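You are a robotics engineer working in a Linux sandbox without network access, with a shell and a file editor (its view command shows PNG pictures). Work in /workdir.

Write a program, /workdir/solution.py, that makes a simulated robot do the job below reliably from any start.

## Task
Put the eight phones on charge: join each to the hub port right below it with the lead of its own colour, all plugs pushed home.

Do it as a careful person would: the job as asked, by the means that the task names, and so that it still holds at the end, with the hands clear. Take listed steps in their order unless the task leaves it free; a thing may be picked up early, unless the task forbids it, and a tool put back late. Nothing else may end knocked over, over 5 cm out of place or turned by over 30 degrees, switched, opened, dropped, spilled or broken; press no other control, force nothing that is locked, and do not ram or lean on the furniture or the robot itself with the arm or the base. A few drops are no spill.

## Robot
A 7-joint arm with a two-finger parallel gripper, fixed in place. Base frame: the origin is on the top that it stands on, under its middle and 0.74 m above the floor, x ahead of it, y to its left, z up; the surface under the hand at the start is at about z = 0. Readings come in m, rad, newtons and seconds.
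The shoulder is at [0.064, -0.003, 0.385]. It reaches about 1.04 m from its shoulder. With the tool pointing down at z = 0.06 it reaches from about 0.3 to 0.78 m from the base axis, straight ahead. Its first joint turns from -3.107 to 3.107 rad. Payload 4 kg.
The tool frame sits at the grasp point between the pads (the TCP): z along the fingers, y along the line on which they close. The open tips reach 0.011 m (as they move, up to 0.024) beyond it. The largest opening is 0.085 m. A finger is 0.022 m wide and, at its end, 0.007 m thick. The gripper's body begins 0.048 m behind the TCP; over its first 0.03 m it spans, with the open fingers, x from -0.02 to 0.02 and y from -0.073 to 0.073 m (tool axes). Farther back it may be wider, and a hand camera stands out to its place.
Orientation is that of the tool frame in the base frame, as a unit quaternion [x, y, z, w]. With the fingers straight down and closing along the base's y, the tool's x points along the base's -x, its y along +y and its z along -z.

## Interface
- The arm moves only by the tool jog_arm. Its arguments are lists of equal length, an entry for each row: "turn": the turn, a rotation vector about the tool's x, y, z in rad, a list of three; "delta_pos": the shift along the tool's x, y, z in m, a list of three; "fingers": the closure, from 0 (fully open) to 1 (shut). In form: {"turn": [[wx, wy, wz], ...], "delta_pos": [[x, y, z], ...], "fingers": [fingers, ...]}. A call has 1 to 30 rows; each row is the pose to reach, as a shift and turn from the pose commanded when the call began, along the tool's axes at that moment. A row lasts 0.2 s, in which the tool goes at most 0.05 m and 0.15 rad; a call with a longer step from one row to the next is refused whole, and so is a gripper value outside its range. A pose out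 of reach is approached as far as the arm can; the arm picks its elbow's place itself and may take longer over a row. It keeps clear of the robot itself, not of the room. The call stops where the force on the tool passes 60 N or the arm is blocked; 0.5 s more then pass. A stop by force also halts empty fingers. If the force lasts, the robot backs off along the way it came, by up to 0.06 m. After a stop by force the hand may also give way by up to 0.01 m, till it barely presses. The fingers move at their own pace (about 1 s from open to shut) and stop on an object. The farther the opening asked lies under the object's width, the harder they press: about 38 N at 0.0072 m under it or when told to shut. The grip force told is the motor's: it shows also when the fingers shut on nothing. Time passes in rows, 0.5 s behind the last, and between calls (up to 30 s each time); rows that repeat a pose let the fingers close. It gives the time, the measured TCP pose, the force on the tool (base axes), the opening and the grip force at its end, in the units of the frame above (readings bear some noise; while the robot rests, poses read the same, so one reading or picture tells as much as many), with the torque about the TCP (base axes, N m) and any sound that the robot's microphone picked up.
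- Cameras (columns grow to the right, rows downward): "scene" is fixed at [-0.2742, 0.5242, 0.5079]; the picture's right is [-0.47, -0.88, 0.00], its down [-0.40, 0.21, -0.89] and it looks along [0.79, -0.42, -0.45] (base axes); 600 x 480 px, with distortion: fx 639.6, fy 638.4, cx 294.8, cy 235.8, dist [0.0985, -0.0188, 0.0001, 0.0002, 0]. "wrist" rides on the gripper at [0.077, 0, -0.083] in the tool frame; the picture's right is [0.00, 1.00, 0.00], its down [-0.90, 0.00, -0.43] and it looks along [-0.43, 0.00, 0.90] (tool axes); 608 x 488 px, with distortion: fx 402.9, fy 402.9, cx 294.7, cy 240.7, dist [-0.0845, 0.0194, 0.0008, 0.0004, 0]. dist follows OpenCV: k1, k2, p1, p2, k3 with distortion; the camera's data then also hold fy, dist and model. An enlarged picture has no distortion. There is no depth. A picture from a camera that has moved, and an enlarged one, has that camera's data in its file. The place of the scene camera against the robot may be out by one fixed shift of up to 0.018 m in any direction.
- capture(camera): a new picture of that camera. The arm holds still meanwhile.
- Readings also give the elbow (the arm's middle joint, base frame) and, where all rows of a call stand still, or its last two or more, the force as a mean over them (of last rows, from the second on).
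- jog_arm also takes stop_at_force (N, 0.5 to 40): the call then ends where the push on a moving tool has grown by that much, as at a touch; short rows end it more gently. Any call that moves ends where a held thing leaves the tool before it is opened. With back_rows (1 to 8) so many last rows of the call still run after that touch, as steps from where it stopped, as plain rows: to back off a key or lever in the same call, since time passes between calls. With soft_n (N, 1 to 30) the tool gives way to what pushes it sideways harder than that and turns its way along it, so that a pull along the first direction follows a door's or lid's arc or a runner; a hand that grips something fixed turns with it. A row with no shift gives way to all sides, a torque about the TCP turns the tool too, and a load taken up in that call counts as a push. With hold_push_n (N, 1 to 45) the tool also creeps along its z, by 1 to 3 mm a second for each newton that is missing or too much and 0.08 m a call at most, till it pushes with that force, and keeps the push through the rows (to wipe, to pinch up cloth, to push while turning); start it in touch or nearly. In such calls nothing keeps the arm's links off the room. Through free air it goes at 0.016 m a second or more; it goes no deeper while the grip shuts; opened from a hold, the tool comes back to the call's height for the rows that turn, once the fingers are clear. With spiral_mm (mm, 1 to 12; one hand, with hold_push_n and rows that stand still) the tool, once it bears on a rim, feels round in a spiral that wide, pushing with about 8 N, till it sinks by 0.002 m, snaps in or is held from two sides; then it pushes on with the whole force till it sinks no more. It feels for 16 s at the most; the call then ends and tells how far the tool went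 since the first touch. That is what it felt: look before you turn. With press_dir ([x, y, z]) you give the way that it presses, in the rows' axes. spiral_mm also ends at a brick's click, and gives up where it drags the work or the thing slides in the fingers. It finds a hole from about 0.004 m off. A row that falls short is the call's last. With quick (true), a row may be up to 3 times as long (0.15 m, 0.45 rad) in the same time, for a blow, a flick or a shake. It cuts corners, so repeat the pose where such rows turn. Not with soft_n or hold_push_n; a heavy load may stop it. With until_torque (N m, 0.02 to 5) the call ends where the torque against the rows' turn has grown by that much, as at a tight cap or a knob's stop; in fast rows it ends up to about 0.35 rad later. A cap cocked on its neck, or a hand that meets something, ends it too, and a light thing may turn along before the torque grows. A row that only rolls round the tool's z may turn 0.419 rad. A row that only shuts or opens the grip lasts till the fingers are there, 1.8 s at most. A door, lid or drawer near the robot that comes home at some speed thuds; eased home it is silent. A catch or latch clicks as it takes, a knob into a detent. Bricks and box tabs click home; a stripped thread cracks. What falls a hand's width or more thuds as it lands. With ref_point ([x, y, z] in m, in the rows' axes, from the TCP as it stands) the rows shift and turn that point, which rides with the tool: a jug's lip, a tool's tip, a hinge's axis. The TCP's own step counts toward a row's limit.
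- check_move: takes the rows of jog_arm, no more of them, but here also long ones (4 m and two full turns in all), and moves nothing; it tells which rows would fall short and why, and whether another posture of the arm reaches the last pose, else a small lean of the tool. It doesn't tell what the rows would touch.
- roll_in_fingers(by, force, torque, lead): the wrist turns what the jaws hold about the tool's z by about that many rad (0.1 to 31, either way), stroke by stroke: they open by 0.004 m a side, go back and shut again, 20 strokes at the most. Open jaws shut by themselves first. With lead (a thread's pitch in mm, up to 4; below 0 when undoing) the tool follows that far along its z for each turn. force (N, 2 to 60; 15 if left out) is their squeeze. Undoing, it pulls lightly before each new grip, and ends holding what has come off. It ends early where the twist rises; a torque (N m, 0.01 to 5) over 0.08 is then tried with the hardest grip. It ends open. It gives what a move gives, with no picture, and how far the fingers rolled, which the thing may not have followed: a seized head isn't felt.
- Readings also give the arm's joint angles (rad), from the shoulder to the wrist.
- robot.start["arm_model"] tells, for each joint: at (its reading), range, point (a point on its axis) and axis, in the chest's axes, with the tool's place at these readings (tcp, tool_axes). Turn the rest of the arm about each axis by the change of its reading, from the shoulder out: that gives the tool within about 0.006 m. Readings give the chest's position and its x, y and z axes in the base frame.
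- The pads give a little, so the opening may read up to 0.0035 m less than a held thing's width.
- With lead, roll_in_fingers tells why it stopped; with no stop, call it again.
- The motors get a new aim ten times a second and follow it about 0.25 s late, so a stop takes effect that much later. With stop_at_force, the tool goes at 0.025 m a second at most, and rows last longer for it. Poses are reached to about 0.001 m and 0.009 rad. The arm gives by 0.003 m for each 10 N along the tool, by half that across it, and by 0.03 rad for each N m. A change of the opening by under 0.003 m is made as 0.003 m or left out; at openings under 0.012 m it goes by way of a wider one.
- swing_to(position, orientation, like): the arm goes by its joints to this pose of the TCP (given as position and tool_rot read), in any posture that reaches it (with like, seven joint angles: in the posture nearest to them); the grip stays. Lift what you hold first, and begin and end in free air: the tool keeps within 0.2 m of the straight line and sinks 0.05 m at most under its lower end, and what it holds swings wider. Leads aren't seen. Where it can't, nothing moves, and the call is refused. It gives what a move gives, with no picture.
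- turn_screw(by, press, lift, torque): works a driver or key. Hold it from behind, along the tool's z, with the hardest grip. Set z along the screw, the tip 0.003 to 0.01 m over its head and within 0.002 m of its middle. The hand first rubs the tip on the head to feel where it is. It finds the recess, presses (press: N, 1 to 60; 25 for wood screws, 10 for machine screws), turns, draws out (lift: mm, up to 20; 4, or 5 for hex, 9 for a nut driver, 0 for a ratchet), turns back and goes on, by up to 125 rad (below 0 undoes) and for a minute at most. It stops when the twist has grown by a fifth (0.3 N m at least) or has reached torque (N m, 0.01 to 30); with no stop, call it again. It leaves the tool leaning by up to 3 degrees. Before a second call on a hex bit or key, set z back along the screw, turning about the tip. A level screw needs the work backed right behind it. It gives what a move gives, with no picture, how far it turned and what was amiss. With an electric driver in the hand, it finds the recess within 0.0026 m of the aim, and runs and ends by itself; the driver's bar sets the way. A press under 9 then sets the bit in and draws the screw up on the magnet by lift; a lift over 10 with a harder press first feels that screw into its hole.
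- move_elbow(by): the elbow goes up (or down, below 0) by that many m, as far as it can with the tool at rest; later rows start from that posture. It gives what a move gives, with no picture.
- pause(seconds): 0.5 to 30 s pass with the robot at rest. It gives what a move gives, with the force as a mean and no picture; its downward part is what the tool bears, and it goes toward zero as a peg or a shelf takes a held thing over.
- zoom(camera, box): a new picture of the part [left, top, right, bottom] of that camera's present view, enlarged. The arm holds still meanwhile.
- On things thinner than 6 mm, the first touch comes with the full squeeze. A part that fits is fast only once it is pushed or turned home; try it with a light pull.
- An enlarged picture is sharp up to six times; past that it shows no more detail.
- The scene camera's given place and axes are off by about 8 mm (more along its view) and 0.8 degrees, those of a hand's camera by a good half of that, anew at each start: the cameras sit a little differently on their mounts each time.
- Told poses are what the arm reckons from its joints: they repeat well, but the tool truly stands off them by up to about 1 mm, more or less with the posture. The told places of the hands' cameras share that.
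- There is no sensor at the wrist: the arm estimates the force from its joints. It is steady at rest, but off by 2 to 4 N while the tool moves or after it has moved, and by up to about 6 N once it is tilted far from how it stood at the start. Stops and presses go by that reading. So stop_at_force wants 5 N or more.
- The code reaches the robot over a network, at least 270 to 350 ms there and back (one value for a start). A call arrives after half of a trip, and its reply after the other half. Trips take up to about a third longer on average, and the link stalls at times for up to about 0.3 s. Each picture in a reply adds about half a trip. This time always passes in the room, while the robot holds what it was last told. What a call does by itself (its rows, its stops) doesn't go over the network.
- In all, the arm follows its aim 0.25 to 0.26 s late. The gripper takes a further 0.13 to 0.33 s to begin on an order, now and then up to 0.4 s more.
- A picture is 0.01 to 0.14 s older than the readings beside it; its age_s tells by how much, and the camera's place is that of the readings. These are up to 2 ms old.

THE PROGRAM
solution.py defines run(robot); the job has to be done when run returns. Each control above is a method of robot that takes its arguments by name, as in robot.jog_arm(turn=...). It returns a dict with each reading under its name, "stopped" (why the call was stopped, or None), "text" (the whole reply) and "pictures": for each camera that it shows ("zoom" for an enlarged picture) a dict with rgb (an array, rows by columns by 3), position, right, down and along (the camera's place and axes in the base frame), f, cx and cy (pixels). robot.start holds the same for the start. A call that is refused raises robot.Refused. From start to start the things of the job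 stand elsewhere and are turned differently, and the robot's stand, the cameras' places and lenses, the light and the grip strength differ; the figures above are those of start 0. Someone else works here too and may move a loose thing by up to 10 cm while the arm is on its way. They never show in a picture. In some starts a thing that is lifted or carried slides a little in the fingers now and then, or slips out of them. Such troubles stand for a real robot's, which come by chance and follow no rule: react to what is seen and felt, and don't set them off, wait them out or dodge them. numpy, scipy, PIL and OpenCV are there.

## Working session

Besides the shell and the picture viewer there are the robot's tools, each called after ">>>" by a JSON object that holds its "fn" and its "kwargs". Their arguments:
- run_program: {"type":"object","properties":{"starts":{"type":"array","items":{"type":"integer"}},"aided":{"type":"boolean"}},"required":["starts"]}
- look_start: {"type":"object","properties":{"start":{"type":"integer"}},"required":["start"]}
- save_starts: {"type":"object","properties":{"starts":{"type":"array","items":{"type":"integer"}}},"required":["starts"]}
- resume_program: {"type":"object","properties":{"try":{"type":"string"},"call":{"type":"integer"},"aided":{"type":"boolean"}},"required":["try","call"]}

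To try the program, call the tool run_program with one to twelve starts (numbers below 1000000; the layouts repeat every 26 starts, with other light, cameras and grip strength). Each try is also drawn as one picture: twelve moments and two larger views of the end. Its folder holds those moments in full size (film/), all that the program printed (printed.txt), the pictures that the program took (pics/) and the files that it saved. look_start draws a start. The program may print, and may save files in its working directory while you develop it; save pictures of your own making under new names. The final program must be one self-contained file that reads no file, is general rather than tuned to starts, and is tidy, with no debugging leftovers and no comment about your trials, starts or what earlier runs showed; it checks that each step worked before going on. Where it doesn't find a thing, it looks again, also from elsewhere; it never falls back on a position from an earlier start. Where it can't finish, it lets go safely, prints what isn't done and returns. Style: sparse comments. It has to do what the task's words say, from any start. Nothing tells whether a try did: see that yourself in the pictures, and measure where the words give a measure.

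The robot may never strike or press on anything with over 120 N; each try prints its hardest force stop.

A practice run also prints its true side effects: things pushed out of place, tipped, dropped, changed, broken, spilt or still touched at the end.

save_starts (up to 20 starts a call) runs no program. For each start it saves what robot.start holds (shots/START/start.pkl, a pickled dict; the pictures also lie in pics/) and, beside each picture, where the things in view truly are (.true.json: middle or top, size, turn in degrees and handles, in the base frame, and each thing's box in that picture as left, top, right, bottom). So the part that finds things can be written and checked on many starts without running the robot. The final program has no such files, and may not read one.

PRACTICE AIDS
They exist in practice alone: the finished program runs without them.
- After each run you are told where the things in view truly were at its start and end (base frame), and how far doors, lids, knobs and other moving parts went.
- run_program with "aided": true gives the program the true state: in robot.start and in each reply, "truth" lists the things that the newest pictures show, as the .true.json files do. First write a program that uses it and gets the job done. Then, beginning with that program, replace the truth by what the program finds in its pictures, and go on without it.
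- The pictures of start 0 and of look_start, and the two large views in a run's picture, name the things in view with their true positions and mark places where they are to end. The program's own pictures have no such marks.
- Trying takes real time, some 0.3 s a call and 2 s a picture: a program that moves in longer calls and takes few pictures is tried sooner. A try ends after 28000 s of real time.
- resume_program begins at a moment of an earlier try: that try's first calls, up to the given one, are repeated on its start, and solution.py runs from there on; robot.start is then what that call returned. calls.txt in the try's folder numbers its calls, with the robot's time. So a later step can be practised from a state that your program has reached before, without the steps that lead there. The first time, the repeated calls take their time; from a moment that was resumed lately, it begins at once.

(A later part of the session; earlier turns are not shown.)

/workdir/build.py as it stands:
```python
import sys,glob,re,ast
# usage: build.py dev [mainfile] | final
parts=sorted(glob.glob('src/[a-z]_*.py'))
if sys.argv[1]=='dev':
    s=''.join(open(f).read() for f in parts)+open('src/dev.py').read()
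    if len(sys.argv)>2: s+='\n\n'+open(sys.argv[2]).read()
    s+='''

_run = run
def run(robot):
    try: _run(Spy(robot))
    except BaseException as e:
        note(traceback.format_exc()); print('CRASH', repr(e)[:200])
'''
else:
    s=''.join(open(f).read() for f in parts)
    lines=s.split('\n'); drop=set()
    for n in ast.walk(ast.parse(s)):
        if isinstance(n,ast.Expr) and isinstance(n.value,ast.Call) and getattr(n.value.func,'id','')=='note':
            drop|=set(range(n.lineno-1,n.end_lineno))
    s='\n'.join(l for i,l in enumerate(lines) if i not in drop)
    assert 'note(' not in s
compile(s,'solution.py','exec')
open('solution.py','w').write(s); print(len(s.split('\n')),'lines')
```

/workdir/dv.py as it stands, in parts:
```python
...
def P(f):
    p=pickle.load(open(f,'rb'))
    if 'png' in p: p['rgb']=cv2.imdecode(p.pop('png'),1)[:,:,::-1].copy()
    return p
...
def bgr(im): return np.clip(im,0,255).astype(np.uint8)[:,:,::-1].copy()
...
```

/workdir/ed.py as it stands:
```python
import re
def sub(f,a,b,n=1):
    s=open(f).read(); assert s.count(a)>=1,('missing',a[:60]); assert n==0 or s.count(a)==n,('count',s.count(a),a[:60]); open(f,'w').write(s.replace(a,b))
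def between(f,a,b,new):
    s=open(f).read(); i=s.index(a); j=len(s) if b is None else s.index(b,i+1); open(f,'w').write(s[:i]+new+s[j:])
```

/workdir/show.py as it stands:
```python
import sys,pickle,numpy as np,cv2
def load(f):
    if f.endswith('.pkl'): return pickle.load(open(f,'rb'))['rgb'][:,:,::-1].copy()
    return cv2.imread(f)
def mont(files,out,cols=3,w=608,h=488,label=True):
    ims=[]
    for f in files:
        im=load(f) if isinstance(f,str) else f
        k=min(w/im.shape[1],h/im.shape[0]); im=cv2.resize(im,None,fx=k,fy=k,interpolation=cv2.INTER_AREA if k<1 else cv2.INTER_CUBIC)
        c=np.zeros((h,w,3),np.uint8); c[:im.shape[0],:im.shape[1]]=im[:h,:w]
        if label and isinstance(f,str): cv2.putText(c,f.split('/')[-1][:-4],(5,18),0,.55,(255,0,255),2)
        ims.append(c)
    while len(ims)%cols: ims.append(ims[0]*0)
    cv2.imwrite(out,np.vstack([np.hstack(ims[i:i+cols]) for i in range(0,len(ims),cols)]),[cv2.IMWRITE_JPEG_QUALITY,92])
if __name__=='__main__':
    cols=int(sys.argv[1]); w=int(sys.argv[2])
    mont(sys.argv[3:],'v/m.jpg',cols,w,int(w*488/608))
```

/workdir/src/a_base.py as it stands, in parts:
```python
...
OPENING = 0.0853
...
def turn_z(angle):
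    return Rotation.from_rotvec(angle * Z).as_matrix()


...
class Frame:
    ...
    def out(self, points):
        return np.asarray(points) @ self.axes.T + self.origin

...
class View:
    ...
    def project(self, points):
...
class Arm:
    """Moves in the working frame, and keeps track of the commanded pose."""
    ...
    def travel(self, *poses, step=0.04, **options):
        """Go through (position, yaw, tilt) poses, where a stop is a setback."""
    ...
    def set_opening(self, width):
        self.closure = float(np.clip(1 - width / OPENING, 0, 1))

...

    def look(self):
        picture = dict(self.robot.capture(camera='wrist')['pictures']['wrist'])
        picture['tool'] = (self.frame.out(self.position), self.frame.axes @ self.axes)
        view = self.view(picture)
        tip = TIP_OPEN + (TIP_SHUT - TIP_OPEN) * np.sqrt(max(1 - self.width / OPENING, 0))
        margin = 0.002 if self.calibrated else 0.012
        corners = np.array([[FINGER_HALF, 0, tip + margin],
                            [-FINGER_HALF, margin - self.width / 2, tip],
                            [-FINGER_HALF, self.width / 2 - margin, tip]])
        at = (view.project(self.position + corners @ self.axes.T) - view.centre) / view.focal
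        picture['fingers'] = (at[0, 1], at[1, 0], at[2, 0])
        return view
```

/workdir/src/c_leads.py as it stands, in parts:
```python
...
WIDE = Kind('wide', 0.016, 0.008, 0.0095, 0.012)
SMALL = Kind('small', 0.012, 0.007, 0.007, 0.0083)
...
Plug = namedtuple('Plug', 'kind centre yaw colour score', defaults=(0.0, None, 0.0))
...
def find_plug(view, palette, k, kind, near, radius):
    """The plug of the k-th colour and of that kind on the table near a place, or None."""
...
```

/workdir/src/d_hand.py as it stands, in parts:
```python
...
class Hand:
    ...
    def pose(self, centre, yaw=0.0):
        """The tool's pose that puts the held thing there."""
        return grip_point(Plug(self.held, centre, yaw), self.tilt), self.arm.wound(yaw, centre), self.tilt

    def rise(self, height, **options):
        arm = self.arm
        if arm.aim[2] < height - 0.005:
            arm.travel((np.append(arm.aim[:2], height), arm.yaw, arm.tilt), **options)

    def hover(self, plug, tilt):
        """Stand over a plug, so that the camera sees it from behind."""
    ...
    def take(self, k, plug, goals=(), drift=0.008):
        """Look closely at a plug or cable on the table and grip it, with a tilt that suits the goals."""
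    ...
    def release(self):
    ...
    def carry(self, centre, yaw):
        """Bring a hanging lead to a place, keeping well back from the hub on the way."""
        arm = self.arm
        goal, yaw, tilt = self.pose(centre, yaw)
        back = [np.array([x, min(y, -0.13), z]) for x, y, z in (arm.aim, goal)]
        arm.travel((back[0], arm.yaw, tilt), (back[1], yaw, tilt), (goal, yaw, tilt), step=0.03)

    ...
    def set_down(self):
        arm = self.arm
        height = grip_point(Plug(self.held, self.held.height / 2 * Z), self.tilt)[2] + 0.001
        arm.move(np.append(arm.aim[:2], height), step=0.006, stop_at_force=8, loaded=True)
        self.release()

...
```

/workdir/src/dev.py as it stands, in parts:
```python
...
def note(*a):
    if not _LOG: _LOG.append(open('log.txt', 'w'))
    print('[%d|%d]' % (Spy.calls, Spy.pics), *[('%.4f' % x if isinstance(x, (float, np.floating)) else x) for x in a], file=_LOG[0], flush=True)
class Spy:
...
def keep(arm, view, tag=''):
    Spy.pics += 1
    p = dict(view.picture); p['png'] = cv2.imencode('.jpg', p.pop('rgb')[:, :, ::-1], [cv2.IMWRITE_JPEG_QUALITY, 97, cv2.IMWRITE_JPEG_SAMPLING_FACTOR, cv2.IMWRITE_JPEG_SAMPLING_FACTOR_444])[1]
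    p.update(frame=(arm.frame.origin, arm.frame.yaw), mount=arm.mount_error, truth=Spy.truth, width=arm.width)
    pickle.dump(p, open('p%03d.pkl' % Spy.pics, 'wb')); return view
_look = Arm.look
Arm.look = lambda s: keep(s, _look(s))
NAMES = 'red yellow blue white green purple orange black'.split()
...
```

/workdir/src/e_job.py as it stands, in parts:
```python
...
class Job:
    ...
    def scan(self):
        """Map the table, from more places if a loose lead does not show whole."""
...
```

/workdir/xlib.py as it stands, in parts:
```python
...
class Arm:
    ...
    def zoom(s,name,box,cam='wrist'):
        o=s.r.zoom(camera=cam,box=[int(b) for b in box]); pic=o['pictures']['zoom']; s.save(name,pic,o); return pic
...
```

>>> {"fn": "run_program", "kwargs": {"starts": [0,1,2,3], "aided": true}}

```text
start 0: the program ran to its end; ended at 1342 s after 781 calls; force stops 0; side effects: none; picture: runs/027_start0/film.png
truly, at the start (base frame, m): red charging lead middle [0.296, 0.216, 0.002]; wide red plug middle [0.287, 0.287, 0.004], turned -6.0 degrees; small red plug middle [0.321, 0.282, 0.004], turned -6.0 degrees; yellow charging lead middle [0.517, 0.221, 0.002]; wide yellow plug middle [0.5, 0.291, 0.004], turned 0.0 degrees; small yellow plug middle [0.534, 0.29, 0.004], turned 0.0 degrees; blue charging lead middle [0.253, 0.135, 0.002]; wide blue plug middle [0.225, 0.202, 0.004], turned 9.0 degrees; small blue plug middle [0.259, 0.206, 0.004], turned 9.0 degrees; white charging lead middle [0.376, 0.222, 0.002]; wide white plug middle [0.359, 0.292, 0.004], turned 0.0 degrees; small white plug middle [0.393, 0.291, 0.004], turned 0.0 degrees; green charging lead middle [0.621, 0.154, 0.003]; wide green plug middle [0.639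, 0.225, 0.004], turned -28.0 degrees; small green plug middle [0.668, 0.207, 0.004], turned -28.0 degrees; purple charging lead middle [0.675, 0.236, 0.002]
truly, at the end (base frame, m): red charging lead middle [0.271, 0.321, 0.047]; wide red plug middle [0.247, 0.342, 0.032], turned 0.0 degrees; small red plug middle [0.247, 0.395, 0.079], turned 0.0 degrees; yellow charging lead middle [0.336, 0.323, 0.043]; wide yellow plug middle [0.313, 0.342, 0.032], turned 0.0 degrees; small yellow plug middle [0.313, 0.395, 0.079], turned 0.0 degrees; blue charging lead middle [0.403, 0.322, 0.044]; wide blue plug middle [0.379, 0.342, 0.032], turned 0.0 degrees; small blue plug middle [0.379, 0.395, 0.079], turned 0.0 degrees; white charging lead middle [0.465, 0.311, 0.056]; wide white plug middle [0.445, 0.342, 0.032], turned 0.0 degrees; small white plug middle [0.445, 0.395, 0.079], turned 0.0 degrees; green charging lead middle [0.525, 0.308, 0.06]; wide green plug middle [0.511, 0.342, 0.032], turned 0.0 degrees; small green plug middle [0.512, 0.395, 0.079], turned 0.0 degrees; purple charging lead middle [0.6, 0.326, 0.044]
[(0, 'small'), (1, 'small'), (2, 'small'), (3, 'small'), (4, 'small'), (5, 'small'), (6, 'small'), (7, 'small')]

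start 1: the program ran to its end; ended at 1807 s after 1093 calls; force stops 0; side effects: none; picture: runs/027_start1/film.png
truly, at the start (base frame, m): red charging lead middle [0.295, 0.225, 0.002]; wide red plug middle [0.282, 0.296, 0.004], turned -3.0 degrees; small red plug middle [0.315, 0.293, 0.004], turned -3.0 degrees; yellow charging lead middle [0.521, 0.225, 0.002]; wide yellow plug middle [0.495, 0.293, 0.004], turned 8.0 degrees; small yellow plug middle [0.529, 0.296, 0.004], turned 8.0 degrees; blue charging lead middle [0.22, 0.145, 0.002]; wide blue plug middle [0.224, 0.217, 0.004], turned -17.0 degrees; small blue plug middle [0.256, 0.206, 0.004], turned -17.0 degrees; white charging lead middle [0.382, 0.171, 0.002]; wide white plug middle [0.348, 0.234, 0.004], turned 15.0 degrees; small white plug middle [0.381, 0.242, 0.004], turned 15.0 degrees; green charging lead middle [0.653, 0.209, 0.002]; wide green plug middle [0.636, 0.28, 0.004], turned 0.0 degrees; small green plug middle [0.67, 0.278, 0.004], turned 0.0 degrees; purple charging lead middle [0.708, 0.195, 0.002]
truly, at the end (base frame, m): red charging lead middle [0.27, 0.322, 0.047]; wide red plug middle [0.247, 0.342, 0.032], turned 0.0 degrees; small red plug middle [0.247, 0.395, 0.079], turned 0.0 degrees; yellow charging lead middle [0.313, 0.303, 0.059]; wide yellow plug middle [0.289, 0.332, 0.01], turned 79.0 degrees; small yellow plug middle [0.313, 0.395, 0.079], turned 0.0 degrees; blue charging lead middle [0.4, 0.311, 0.052]; wide blue plug middle [0.379, 0.342, 0.032], turned 0.0 degrees; small blue plug middle [0.379, 0.395, 0.079], turned 0.0 degrees; white charging lead middle [0.466, 0.32, 0.046]; wide white plug middle [0.445, 0.342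, 0.032], turned 0.0 degrees; small white plug middle [0.445, 0.395, 0.079], turned 0.0 degrees; green charging lead middle [0.534, 0.324, 0.044]; wide green plug middle [0.511, 0.342, 0.032], turned 0.0 degrees; small green plug middle [0.511, 0.395, 0.079], turned 0.0 degrees; purple charging lead middle [0.6, 0.324, 0.042]
[(0, 'small'), (1, 'small'), (2, 'small'), (3, 'small'), (4, 'small'), (5, 'small'), (6, 'small')]

start 2: the program ran to its end; ended at 1670 s after 877 calls; force stops 0; side effects: none; picture: runs/027_start2/film.png
truly, at the start (base frame, m): red charging lead middle [0.31, 0.221, 0.002]; wide red plug middle [0.286, 0.289, 0.004], turned 6.0 degrees; small red plug middle [0.32, 0.291, 0.004], turned 6.0 degrees; yellow charging lead middle [0.515, 0.171, 0.002]; wide yellow plug middle [0.499, 0.242, 0.004], turned -1.0 degrees; small yellow plug middle [0.533, 0.24, 0.004], turned -1.0 degrees; blue charging lead middle [0.249, 0.223, 0.002]; wide blue plug middle [0.211, 0.284, 0.004], turned 18.0 degrees; small blue plug middle [0.244, 0.294, 0.004], turned 18.0 degrees; white charging lead middle [0.373, 0.207, 0.002]; wide white plug middle [0.353, 0.276, 0.004], turned 3.0 degrees; small white plug middle [0.387, 0.277, 0.004], turned 2.0 degrees; green charging lead middle [0.631, 0.154, 0.002]; wide green plug middle [0.625, 0.226, 0.004], turned -9.0 degrees; small green plug middle [0.658, 0.219, 0.004], turned -9.0 degrees; purple charging lead middle [0.691, 0.232, 0.002]
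truly, at the end (base frame, m): red charging lead middle [0.269, 0.318, 0.047]; wide red plug middle [0.247, 0.342, 0.032], turned 0.0 degrees; small red plug middle [0.248, 0.395, 0.079], turned 0.0 degrees; yellow charging lead middle [0.336, 0.326, 0.044]; wide yellow plug middle [0.313, 0.342, 0.032], turned 0.0 degrees; small yellow plug middle [0.313, 0.395, 0.079], turned 0.0 degrees; blue charging lead middle [0.4, 0.313, 0.044]; wide blue plug middle [0.379, 0.342, 0.032], turned 0.0 degrees; small blue plug middle [0.379, 0.395, 0.079], turned 0.0 degrees; white charging lead middle [0.473, 0.324, 0.049]; wide white plug middle [0.445, 0.342, 0.032], turned 0.0 degrees; small white plug middle [0.445, 0.395, 0.079], turned 0.0 degrees; green charging lead middle [0.475, -0.018, 0.007]; wide green plug middle [0.457, 0.056, 0.008], turned -9.0 degrees; small green plug middle [0.505, 0.041, 0.004], turned 3.0 degrees; purple charging lead middle [0.61, 0.328, 0.058]
[(0, 'small'), (1, 'small'), (2, 'small'), (3, 'small'), (5, 'small'), (6, 'small'), (7, 'small')]

start 3: the program ran to its end; ended at 932 s after 537 calls; force stops 0; side effects: none; picture: runs/027_start3/film.png
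truly, at the start (base frame, m): red charging lead middle [0.303, 0.127, 0.002]; wide red plug middle [0.287, 0.198, 0.004], turned -1.0 degrees; small red plug middle [0.321, 0.196, 0.004], turned -1.0 degrees; yellow charging lead middle [0.495, 0.114, 0.002]; wide yellow plug middle [0.496, 0.186, 0.004], turned -15.0 degrees; small yellow plug middle [0.529, 0.177, 0.004], turned -14.0 degrees; blue charging lead middle [0.199, 0.179, 0.002]; wide blue plug middle [0.209, 0.252, 0.004], turned -27.0 degrees; small blue plug middle [0.238, 0.236, 0.004], turned -27.0 degrees; white charging lead middle [0.373, 0.154, 0.002]; wide white plug middle [0.354, 0.224, 0.004], turned 1.0 degrees; small white plug middle [0.388, 0.224, 0.004], turned 1.0 degrees; green charging lead middle [0.641, 0.141, 0.002]; wide green plug middle [0.637, 0.214, 0.004], turned -11.0 degrees; small green plug middle [0.67, 0.206, 0.004], turned -11.0 degrees; purple charging lead middle [0.75, 0.185, 0.002]
truly, at the end (base frame, m): red charging lead middle [0.269, 0.265, 0.049]; wide red plug middle [0.247, 0.292, 0.032], turned 0.0 degrees; small red plug middle [0.247, 0.345, 0.079], turned 0.0 degrees; yellow charging lead middle [0.335, 0.276, 0.043]; wide yellow plug middle [0.313, 0.292, 0.032], turned 0.0 degrees; small yellow plug middle [0.313, 0.345, 0.079], turned 0.0 degrees; blue charging lead middle [0.411, 0.286, 0.053]; wide blue plug middle [0.379, 0.292, 0.032], turned 0.0 degrees; small blue plug middle [0.379, 0.345, 0.079], turned 0.0 degrees; white charging lead middle [0.47, 0.276, 0.045]; wide white plug middle [0.445, 0.292, 0.032], turned 0.0 degrees; small white plug middle [0.445, 0.345, 0.079], turned 0.0 degrees; green charging lead middle [0.534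, 0.273, 0.044]; wide green plug middle [0.511, 0.292, 0.032], turned 0.0 degrees; small green plug middle [0.511, 0.345, 0.079], turned 0.0 degrees; purple charging lead middle [0.599, 0.272, 0.043]
[(0, 'small'), (1, 'small'), (2, 'small'), (3, 'small'), (4, 'small'), (5, 'small'), (6, 'small'), (7, 'small')]
```

```bash
cd /workdir; python3 lg.py
```

```text
027_start0 775|216  |0: p2** |1: p3 p6** |2:** |3: p3** |4: p7 p4 p4 (141 y0.5 z1.0 t86)* (144 y0.9 z1.5 t90) (146 y0.5 z1.6 t91)* |5:** |6:** |7:**
027_start1 1088|272  |0: p2 p3** |1: p6* {182|50 ['heard: pop']} (51 y-1.8 z1.3 t90)* |2: p2** |3:** |4: p7** |5:** |6: p6** |7: <704|194 the plug did not go in> <785|215 the plug did not go in> <867|236 the plug did not go in> <921|245 the plug did not go in> <975|254 the plug did not go in> <1030|263 the plug did not go in> <1088|272 the plug did not go in>
027_start2 871|192  |0: p2 p3** |1: p1 p4** |2: p6 p4 (77 y0.2 z-0.8 t93)** |3:** |4: p7 p7 p4 (117 y-0.8 z1.9 t83) (118 y-0.3 z1.5 t83) (119 y-0.3 z1.7 t82) <496|119 the plug did not go in> (126 y0.0 z1.7 t75) (127 y-1.0 z2.0 t76) (128 y-0.3 z2.7 t75) <550|128 the plug did not go in> (135 y-0.8 z2.9 t71) (136 y-1.3 z3.7 t71) (137 y-1.4 z3.4 t71) <607|137 the plug did not go in> (145 y-0.1 z4.5 t69) (146 y-0.8 z4.6 t68) (147 y-1.4 z4.9 t68) <667|147 the plug did not go in> |5: p4** |6:** |7: p7**
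027_start3 531|123  |0: p2 p3** |1: p6 p7** |2:** |3:** |4:** |5:** |6:** |7:**
```

```bash
cd /workdir; D=runs/027_start1; grep -E "^\[(17[0-9]|18[0-3])\|" $D/log.txt | grep -v push | cut -c1-170; grep -E "^\[(6[4-9][0-9]|70[0-4])\|" $D/log.txt | cut -c1-150 | head -32;  python3 - <<'E'
from dv import *
D='runs/027_start1/'; E='runs/027_start2/'
g=lambda d,n: bgr(P(d+'p%03d.pkl'%n)['rgb'])
mont([g(D,49),g(D,50),g(D,51),g(D,191),g(D,192),g(D,213),g(E,116),g(E,117)]+[f for f in sorted(glob.glob(E+'map*')) if 60<int(f[-7:-4])<116][-5:][:4],'v/m.jpg',4,440,353)
E
```

```text
[173|48]   ! jog_arm None ['heard: snap']
[180|50] close small [ 0.0877 -0.0181  0.0035] 0.3218 0.2000 (array([0.0004, 0.0004, 0.    ]), 0.32, np.float64(0.77)) TRUE[0.5 0.3 0.8] dyaw -0 tilt 90
[182|50]   ! jog_arm None ['heard: pop']
[183|50] grip small 0.0120 [ 0.5 -1.7  6.2] [-0.9322  2.2767 -0.1729] [ 0.5  1.  -0.3  2.   0.2  0.1 -2.1]
[659|190] scan {7: 2} map190
[661|191] close wide [ 0.2658 -0.2869  0.004 ] -0.3518 0.2000 (array([0.0028, 0.0069, 0.    ]), -0.28, np.float64(0.63)) no truth
[664|191] grip wide 0.0160 [ 0.3  1.1 -0.7] [-0.3677 -0.1564  0.3977] [-0.2  1.  -0.3  1.9  0.1  0.3 -2. ]
[670|192] before no truth
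[671|192]   push -0.0020 1.6000 2.2000 False
[672|192]   push 0.0020 4.0000 0.4000 False
[673|192]   push 0.0055 7.3000 -1.1000 False
[674|192]   push 0.0090 11.0000 -1.5000 False
[675|192]   push 0.0120 13.3000 -2.8000 False
[676|192]   push 0.0150 16.3000 -3.0000 False
[681|193] before no truth
[682|193]   push -0.0020 2.1000 2.2000 False
[683|193]   push 0.0020 6.3000 1.3000 False
[684|193]   push 0.0055 8.0000 -1.2000 False
[685|193]   push 0.0090 10.8000 -1.4000 False
[686|193]   push 0.0120 12.5000 -2.9000 False
[687|193]   push 0.0150 15.6000 -3.0000 False
[692|194] before no truth
[693|194]   push -0.0020 1.1000 2.2000 False
[694|194]   push 0.0020 4.9000 1.3000 False
[695|194]   push 0.0055 8.1000 1.2000 False
[696|194]   push 0.0090 12.0000 1.0000 False
[697|194]   push 0.0120 15.5000 0.8000 False
[698|194]   push 0.0150 19.2000 0.7000 False
[704|194] SETBACK 7 the plug did not go in
```

View /workdir/v/m.jpg

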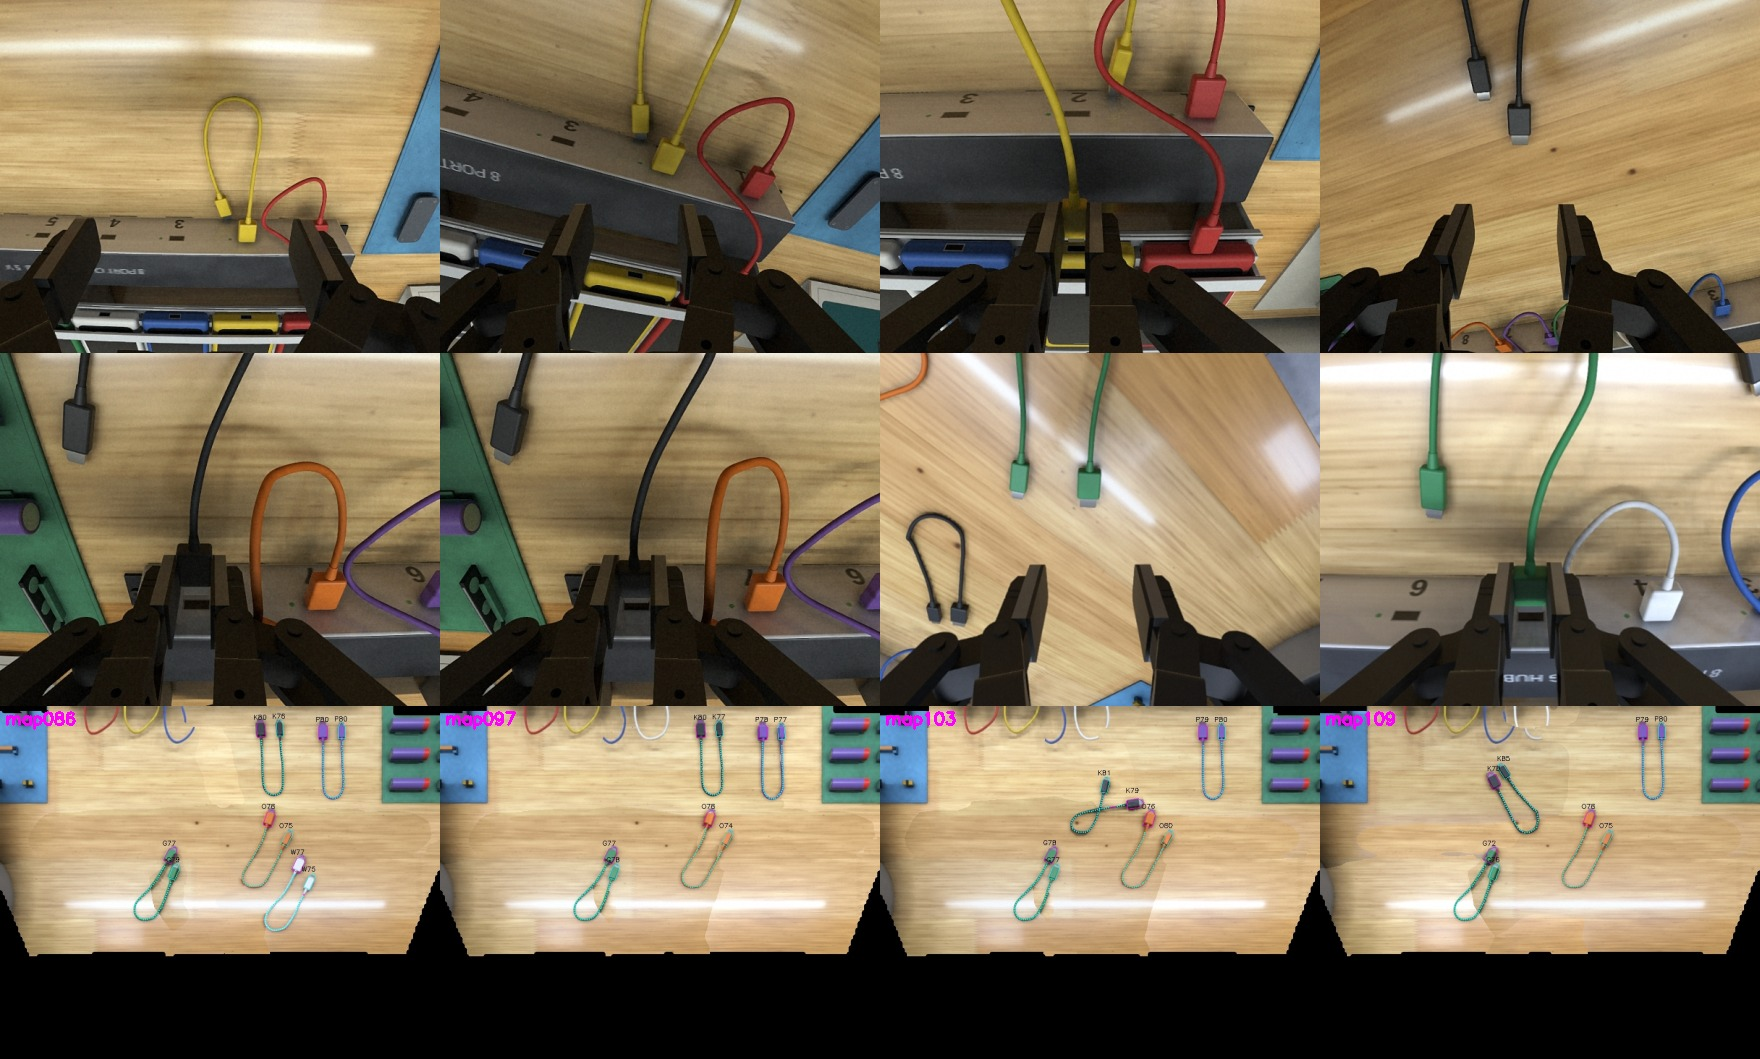

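```bash
cd /workdir; cat > sm.py <<'E'
import sys,glob,re
for d in sorted(glob.glob('runs/%s_*'%sys.argv[1])):
    k=0; out=[]
    for l in open(d+'/log.txt'):
        if '=== port' in l: k=int(l.split()[3])
        if 'close small' in l:
            v=[float(x) for x in re.findall(r'-?\d+\.\d*',l)]
            out.append('%d:(%.0f,%.0f,%.0f)'%(k,(v[0]-k*.066)*1000,v[1]*1000,v[3]*57.3))
    print(d[5:],' '.join(out))
E
python3 sm.py 027; python3 sm.py 022; python3 - <<'E'
from dv import *
import os
ims=[]
for s in (0,3):
    D='runs/027_start%d/'%s; fs=sorted(os.listdir(D+'film')); ims.append(cv2.imread(D+'film/'+fs[-1])[200:480,0:400]); ims.append(bgr(P(sorted(glob.glob(D+'p*.pkl'))[-1])['rgb']))
mont(ims,'v/m.jpg',2,700,490)
E
```

```text
027_start0 0:(73,-61,-33) 1:(33,-20,11) 2:(54,-52,-19) 3:(57,-62,-20) 4:(66,-110,-60) 5:(80,-72,-43) 6:(62,-75,-39) 7:(55,-31,-10)
027_start1 0:(76,-68,-39) 1:(22,-18,18) 2:(54,-53,-17) 3:(68,-76,-40) 4:(79,-66,-39) 5:(84,-85,-51) 6:(59,-60,-26)
027_start2 0:(78,-71,-41) 1:(49,-43,-13) 2:(58,-26,-6) 3:(51,-46,-15) 5:(88,-155,-93) 6:(-25,-49,71) 7:(62,-69,-23)
027_start3 0:(79,-78,-48) 1:(71,-51,-29) 2:(69,-62,-33) 3:(66,-70,-35) 4:(42,-24,-0) 5:(93,-132,-79) 6:(73,-35,-36) 7:(58,-92,-40)
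022_start0 0:(82,-76,-45) 1:(78,-58,-34) 2:(86,-60,-34) 3:(87,-73,-50) 4:(92,-80,-47) 5:(81,-73,-42)
```

View /workdir/v/m.jpg

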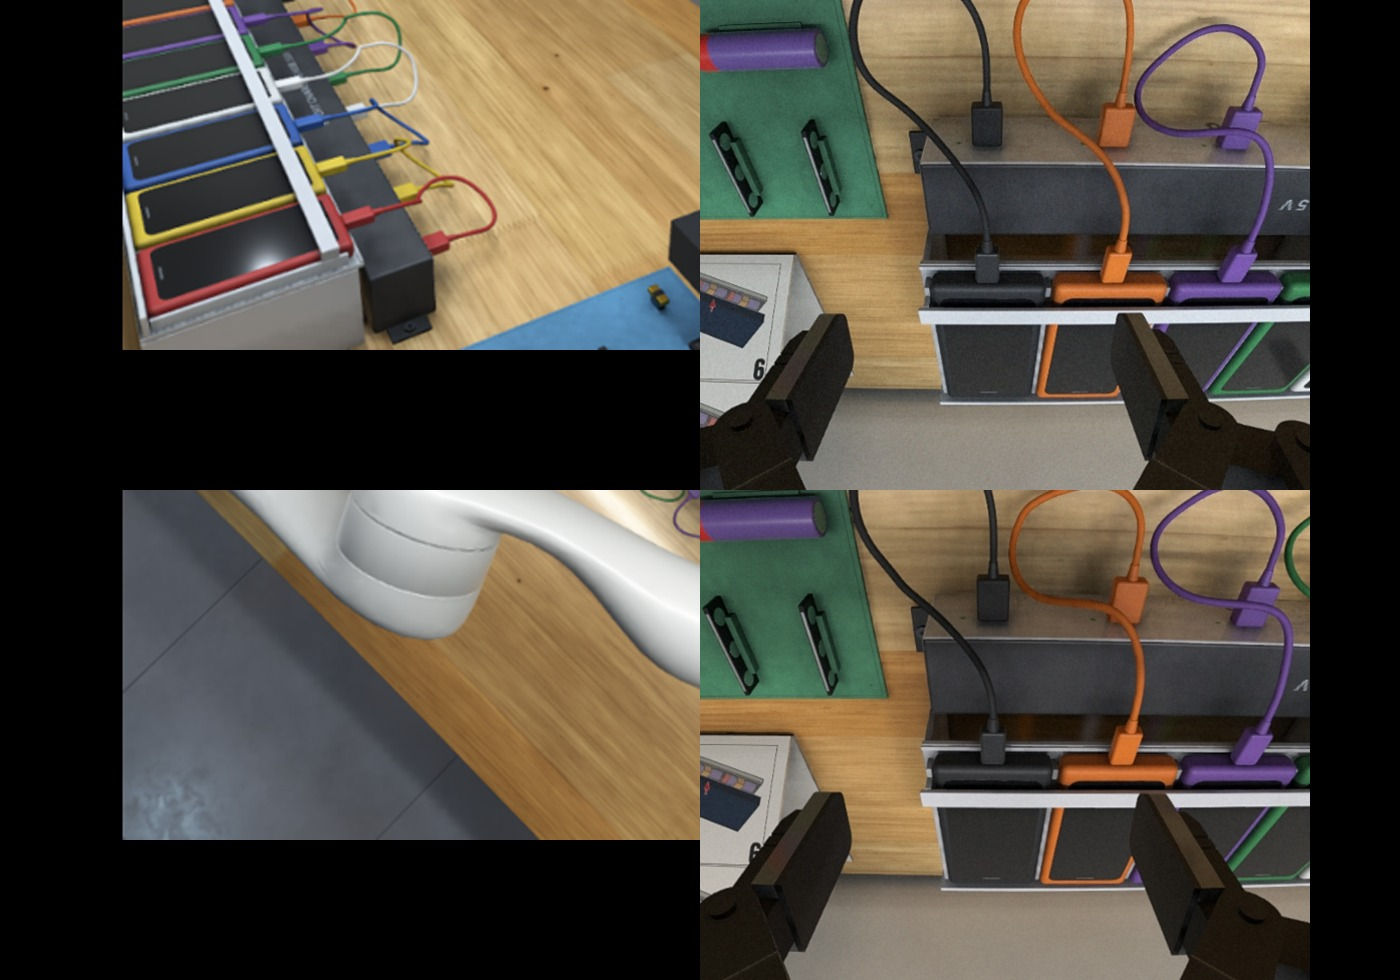

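```bash
cd /workdir
python3 - <<'E'
from ed import *
f='src/a_base.py'
sub(f,'''    def look(self):
        picture = dict(self.robot.capture(camera='wrist')['pictures']['wrist'])
''','''    def look(self, box=None):
        reply = self.robot.zoom(camera='wrist', box=box) if box else self.robot.capture(camera='wrist')
        picture = dict(reply['pictures']['zoom' if box else 'wrist'])
''')
sub('src/dev.py','Arm.look = lambda s: keep(s, _look(s))','Arm.look = lambda s, *a, **k: keep(s, _look(s, *a, **k))')
E
cat > m5.py <<'E'
def run(robot):
    arm = Arm(robot); job = Job(arm); hand = job.hand
    table, leads = job.scan(); last = [None]
    def views(k, plug, tag):
        arm.set_opening(0.04); hand.hover(plug, 0.15); v = arm.look(); n = Spy.pics
        for side in (-1, 1):
            arm.travel((plug.centre + 0.13 * Z + turn_z(plug.yaw) @ [side * 0.1, 0.0, 0], arm.yaw, 0.15)); v = arm.look()
            u, w = v.project(plug.centre); arm.look([int(u - 76), int(w - 61), int(u + 76), int(w + 61)])
        note('SET', n, k, plug.kind.name, list(plug.centre), plug.yaw, tag)
    def lay(centre, yaw=0.0, aside=0.02):
        spot = Frame(centre * [1, 1, 0], yaw); hand.rise(0.27, step=0.025); hand.carry(spot.out([aside, 0, 0.25]), yaw)
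        arm.travel(*[hand.pose(spot.out(p), yaw) for p in ([aside, 0, 0.192], [aside, -0.03, 0.172], [aside, -0.11, 0.102], [aside, -0.09, 0.052], [0, 0, 0.02])], step=0.015); hand.set_down()
    for k, x in ((3, 0.1), (7, 0.3), (1, 0.2), (0, 0.4)):
        try:
            plug = leads[k].plugs[WIDE]; views(k, plug, 'fresh')
            for rep in range(2):
                hand.take(k, plug, drift=0.02); c = np.array([x, -0.3, 0.004]); lay(c, 0.3 * rep)
                arm.set_opening(OPENING); arm.travel((c + [0.02, 0, 0.17], 0.0, 0.1)); v = arm.look()
                small = find_plug(v, job.palette, k, SMALL, c + [0.04, -0.03, 0], 0.1)
                if small and rep: views(k, small, 'laid')
                plug = Plug(WIDE, c, 0.3 * rep); views(k, plug, 'laid')
        except (Setback, KeyError, robot.Refused) as e:
            note('SETBACK', e); hand.release()
E
python3 build.py dev m5.py
```

```text
1236 lines
```

>>> {"fn": "run_program", "kwargs": {"starts": [24,4,106], "aided": true}}

```text
start 24: the program ran to its end; ended at 385 s after 240 calls; force stops 0; side effects: none; picture: runs/028_start24/film.png
truly, at the start (base frame, m): red charging lead middle [0.326, 0.208, 0.002]; wide red plug middle [0.288, 0.269, 0.004], turned 19.0 degrees; small red plug middle [0.32, 0.279, 0.004], turned 19.0 degrees; yellow charging lead middle [0.534, 0.208, 0.002]; wide yellow plug middle [0.499, 0.272, 0.004], turned 15.0 degrees; small yellow plug middle [0.532, 0.279, 0.004], turned 15.0 degrees; blue charging lead middle [0.239, 0.174, 0.002]; wide blue plug middle [0.213, 0.241, 0.004], turned 9.0 degrees; small blue plug middle [0.246, 0.245, 0.004], turned 8.0 degrees; white charging lead middle [0.38, 0.207, 0.002]; wide white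 plug middle [0.357, 0.276, 0.004], turned 5.0 degrees; small white plug middle [0.391, 0.278, 0.004], turned 5.0 degrees; green charging lead middle [0.653, 0.158, 0.002]; wide green plug middle [0.648, 0.23, 0.004], turned -10.0 degrees; small green plug middle [0.682, 0.223, 0.004], turned -10.0 degrees; purple charging lead middle [0.743, 0.192, 0.002]
truly, at the end (base frame, m): red charging lead middle [0.679, -0.023, 0.004]; wide red plug middle [0.647, 0.048, 0.006], turned 6.0 degrees; small red plug middle [0.694, 0.041, 0.004], turned 17.0 degrees; yellow charging lead middle [0.48, -0.025, 0.004]; blue charging lead middle [0.239, 0.174, 0.002]; wide blue plug middle [0.213, 0.241, 0.004], turned 9.0 degrees; small blue plug middle [0.246, 0.245, 0.004], turned 8.0 degrees; white charging lead middle [0.355, -0.03, 0.003]; small white plug middle [0.408, 0.018, 0.004], turned -18.0 degrees; green charging lead middle [0.653, 0.158, 0.002]; wide green plug middle [0.648, 0.23, 0.004], turned -10.0 degrees; small green plug middle [0.682, 0.223, 0.004], turned -10.0 degrees; purple charging lead middle [0.743, 0.192, 0.002]; wide purple plug middle [0.725, 0.262, 0.004], turned 1.0 degrees; small purple plug middle [0.759, 0.261, 0.004], turned 1.0 degrees; orange charging lead middle [0.445, 0.185, 0.002]

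start 4: the program ran to its end; ended at 304 s after 197 calls; force stops 0; side effects: none; picture: runs/028_start4/film.png
truly, at the start (base frame, m): red charging lead middle [0.315, 0.155, 0.002]; wide red plug middle [0.288, 0.221, 0.004], turned 12.0 degrees; small red plug middle [0.308, 0.225, 0.004], turned 17.0 degrees; yellow charging lead middle [0.5, 0.225, 0.002]; wide yellow plug middle [0.494, 0.297, 0.004], turned -9.0 degrees; small yellow plug middle [0.528, 0.291, 0.004], turned -9.0 degrees; blue charging lead middle [0.225, 0.21, 0.002]; wide blue plug middle [0.215, 0.281, 0.004], turned -5.0 degrees; small blue plug middle [0.249, 0.277, 0.004], turned -5.0 degrees; white charging lead middle [0.351, 0.22, 0.002]; wide white plug middle [0.333, 0.29, 0.004], turned 1.0 degrees; small white plug middle [0.367, 0.289, 0.004], turned 1.0 degrees; green charging lead middle [0.651, 0.223, 0.002]; wide green plug middle [0.638, 0.294, 0.004], turned -3.0 degrees; small green plug middle [0.672, 0.291, 0.004], turned -3.0 degrees; purple charging lead middle [0.719, 0.123, 0.002]
truly, at the end (base frame, m): red charging lead middle [0.315, 0.155, 0.002]; wide red plug middle [0.288, 0.221, 0.004], turned 12.0 degrees; small red plug middle [0.308, 0.225, 0.004], turned 17.0 degrees; yellow charging lead middle [0.478, -0.022, 0.004]; wide yellow plug middle [0.446, 0.05, 0.006], turned 6.0 degrees; small yellow plug middle [0.494, 0.043, 0.004], turned 17.0 degrees; blue charging lead middle [0.225, 0.21, 0.002]; wide blue plug middle [0.215, 0.281, 0.004], turned -5.0 degrees; small blue plug middle [0.249, 0.277, 0.004], turned -5.0 degrees; white charging lead middle [0.354, -0.031, 0.003]; wide white plug middle [0.346,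 0.051, 0.006], turned -12.0 degrees; small white plug middle [0.408, 0.016, 0.004], turned -19.0 degrees; green charging lead middle [0.651, 0.223, 0.002]; wide green plug middle [0.638, 0.294, 0.004], turned -3.0 degrees; small green plug middle [0.672, 0.291, 0.004], turned -3.0 degrees; purple charging lead middle [0.719, 0.123, 0.002]

start 106: the program ran to its end; ended at 383 s after 249 calls; force stops 0; side effects: none; picture: runs/028_start106/film.png
truly, at the start (base frame, m): red charging lead middle [0.31, 0.221, 0.002]; wide red plug middle [0.286, 0.289, 0.004], turned 6.0 degrees; small red plug middle [0.32, 0.292, 0.004], turned 6.0 degrees; yellow charging lead middle [0.515, 0.171, 0.002]; wide yellow plug middle [0.499, 0.242, 0.004], turned -1.0 degrees; small yellow plug middle [0.533, 0.24, 0.004], turned -1.0 degrees; blue charging lead middle [0.248, 0.223, 0.002]; wide blue plug middle [0.211, 0.284, 0.004], turned 18.0 degrees; small blue plug middle [0.244, 0.294, 0.004], turned 18.0 degrees; white charging lead middle [0.373, 0.207, 0.002]; wide white plug middle [0.353, 0.277, 0.004], turned 3.0 degrees; small white plug middle [0.387, 0.277, 0.004], turned 2.0 degrees; green charging lead middle [0.631, 0.154, 0.002]; wide green plug middle [0.625, 0.226, 0.004], turned -9.0 degrees; small green plug middle [0.658, 0.22, 0.004], turned -9.0 degrees; purple charging lead middle [0.691, 0.232, 0.002]
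truly, at the end (base frame, m): red charging lead middle [0.676, -0.024, 0.004]; wide red plug middle [0.646, 0.048, 0.007], turned 5.0 degrees; small red plug middle [0.696, 0.039, 0.004], turned 11.0 degrees; yellow charging lead middle [0.478, -0.021, 0.004]; wide yellow plug middle [0.446, 0.049, 0.006], turned 6.0 degrees; small yellow plug middle [0.489, 0.044, 0.004], turned 19.0 degrees; blue charging lead middle [0.248, 0.223, 0.002]; wide blue plug middle [0.211, 0.284, 0.004], turned 18.0 degrees; small blue plug middle [0.244, 0.294, 0.004], turned 18.0 degrees; white charging lead middle [0.351, -0.031, 0.003]; wide white plug middle [0.346, 0.052, 0.006], turned -14.0 degrees; small white plug middle [0.409, 0.013, 0.004], turned -24.0 degrees; green charging lead middle [0.631, 0.154, 0.002]; wide green plug middle [0.625, 0.226, 0.004], turned -9.0 degrees; small green plug middle [0.658, 0.22, 0.004], turned -9.0 degrees; purple charging lead middle [0.691, 0.232, 0.002]
```

```bash
cd /workdir; grep -c SET runs/028*/log.txt; grep -h -E "SETBACK|Error" runs/028*/log.txt | cut -c1-150; python3 - <<'E'
from dv import *
import re
ims=[]
for s,i in ((24,3),(4,7),(106,5)):
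    D='runs/028_start%d/'%s
    n=[int(l.split()[2]) for l in open(D+'log.txt') if ' SET ' in l][i]
    ims+=[bgr(P(D+'p%03d.pkl'%j)['rgb']) for j in (n,n+1,n+2,n+4)]
p=P(D+'p%03d.pkl'%(n+2)); q=P(D+'p%03d.pkl'%(n+1)); print({k:(v if k not in('rgb','truth') else np.shape(v)) for k,v in p.items() if k not in('tool','frame','mount')}, q['along'], q['position'])
mont(ims,'v/m.jpg',4,420,337)
E
```

```text
runs/028_start106/log.txt:14
runs/028_start24/log.txt:13
runs/028_start4/log.txt:11
[61|26] SETBACK -47 is not a number from 0 to 608
[61|26] SETBACK -34 is not a number from 0 to 608
[61|26] SETBACK -52 is not a number from 0 to 608
[193|76] SETBACK -6 is not a number from 0 to 608
{'position': array([0.4006, 0.1485, 0.2045]), 'right': array([-0.9993, -0.0371, -0.0001]), 'down': array([-0.0308,  0.8283,  0.5595]), 'along': array([-0.0207,  0.5591, -0.8289]), 'f': 1493.4, 'cx': 1051.3, 'cy': 502.1, 'age_s': 0.039, 'fingers': (np.float64(0.15162243750559426), np.float64(-0.18356866823393375), np.float64(0.0924095407716658)), 'truth': (16,), 'width': 0.0405, 'rgb': (486, 608, 3)} [-0.0203  0.5591 -0.8289] [0.4005 0.1485 0.2046]
```

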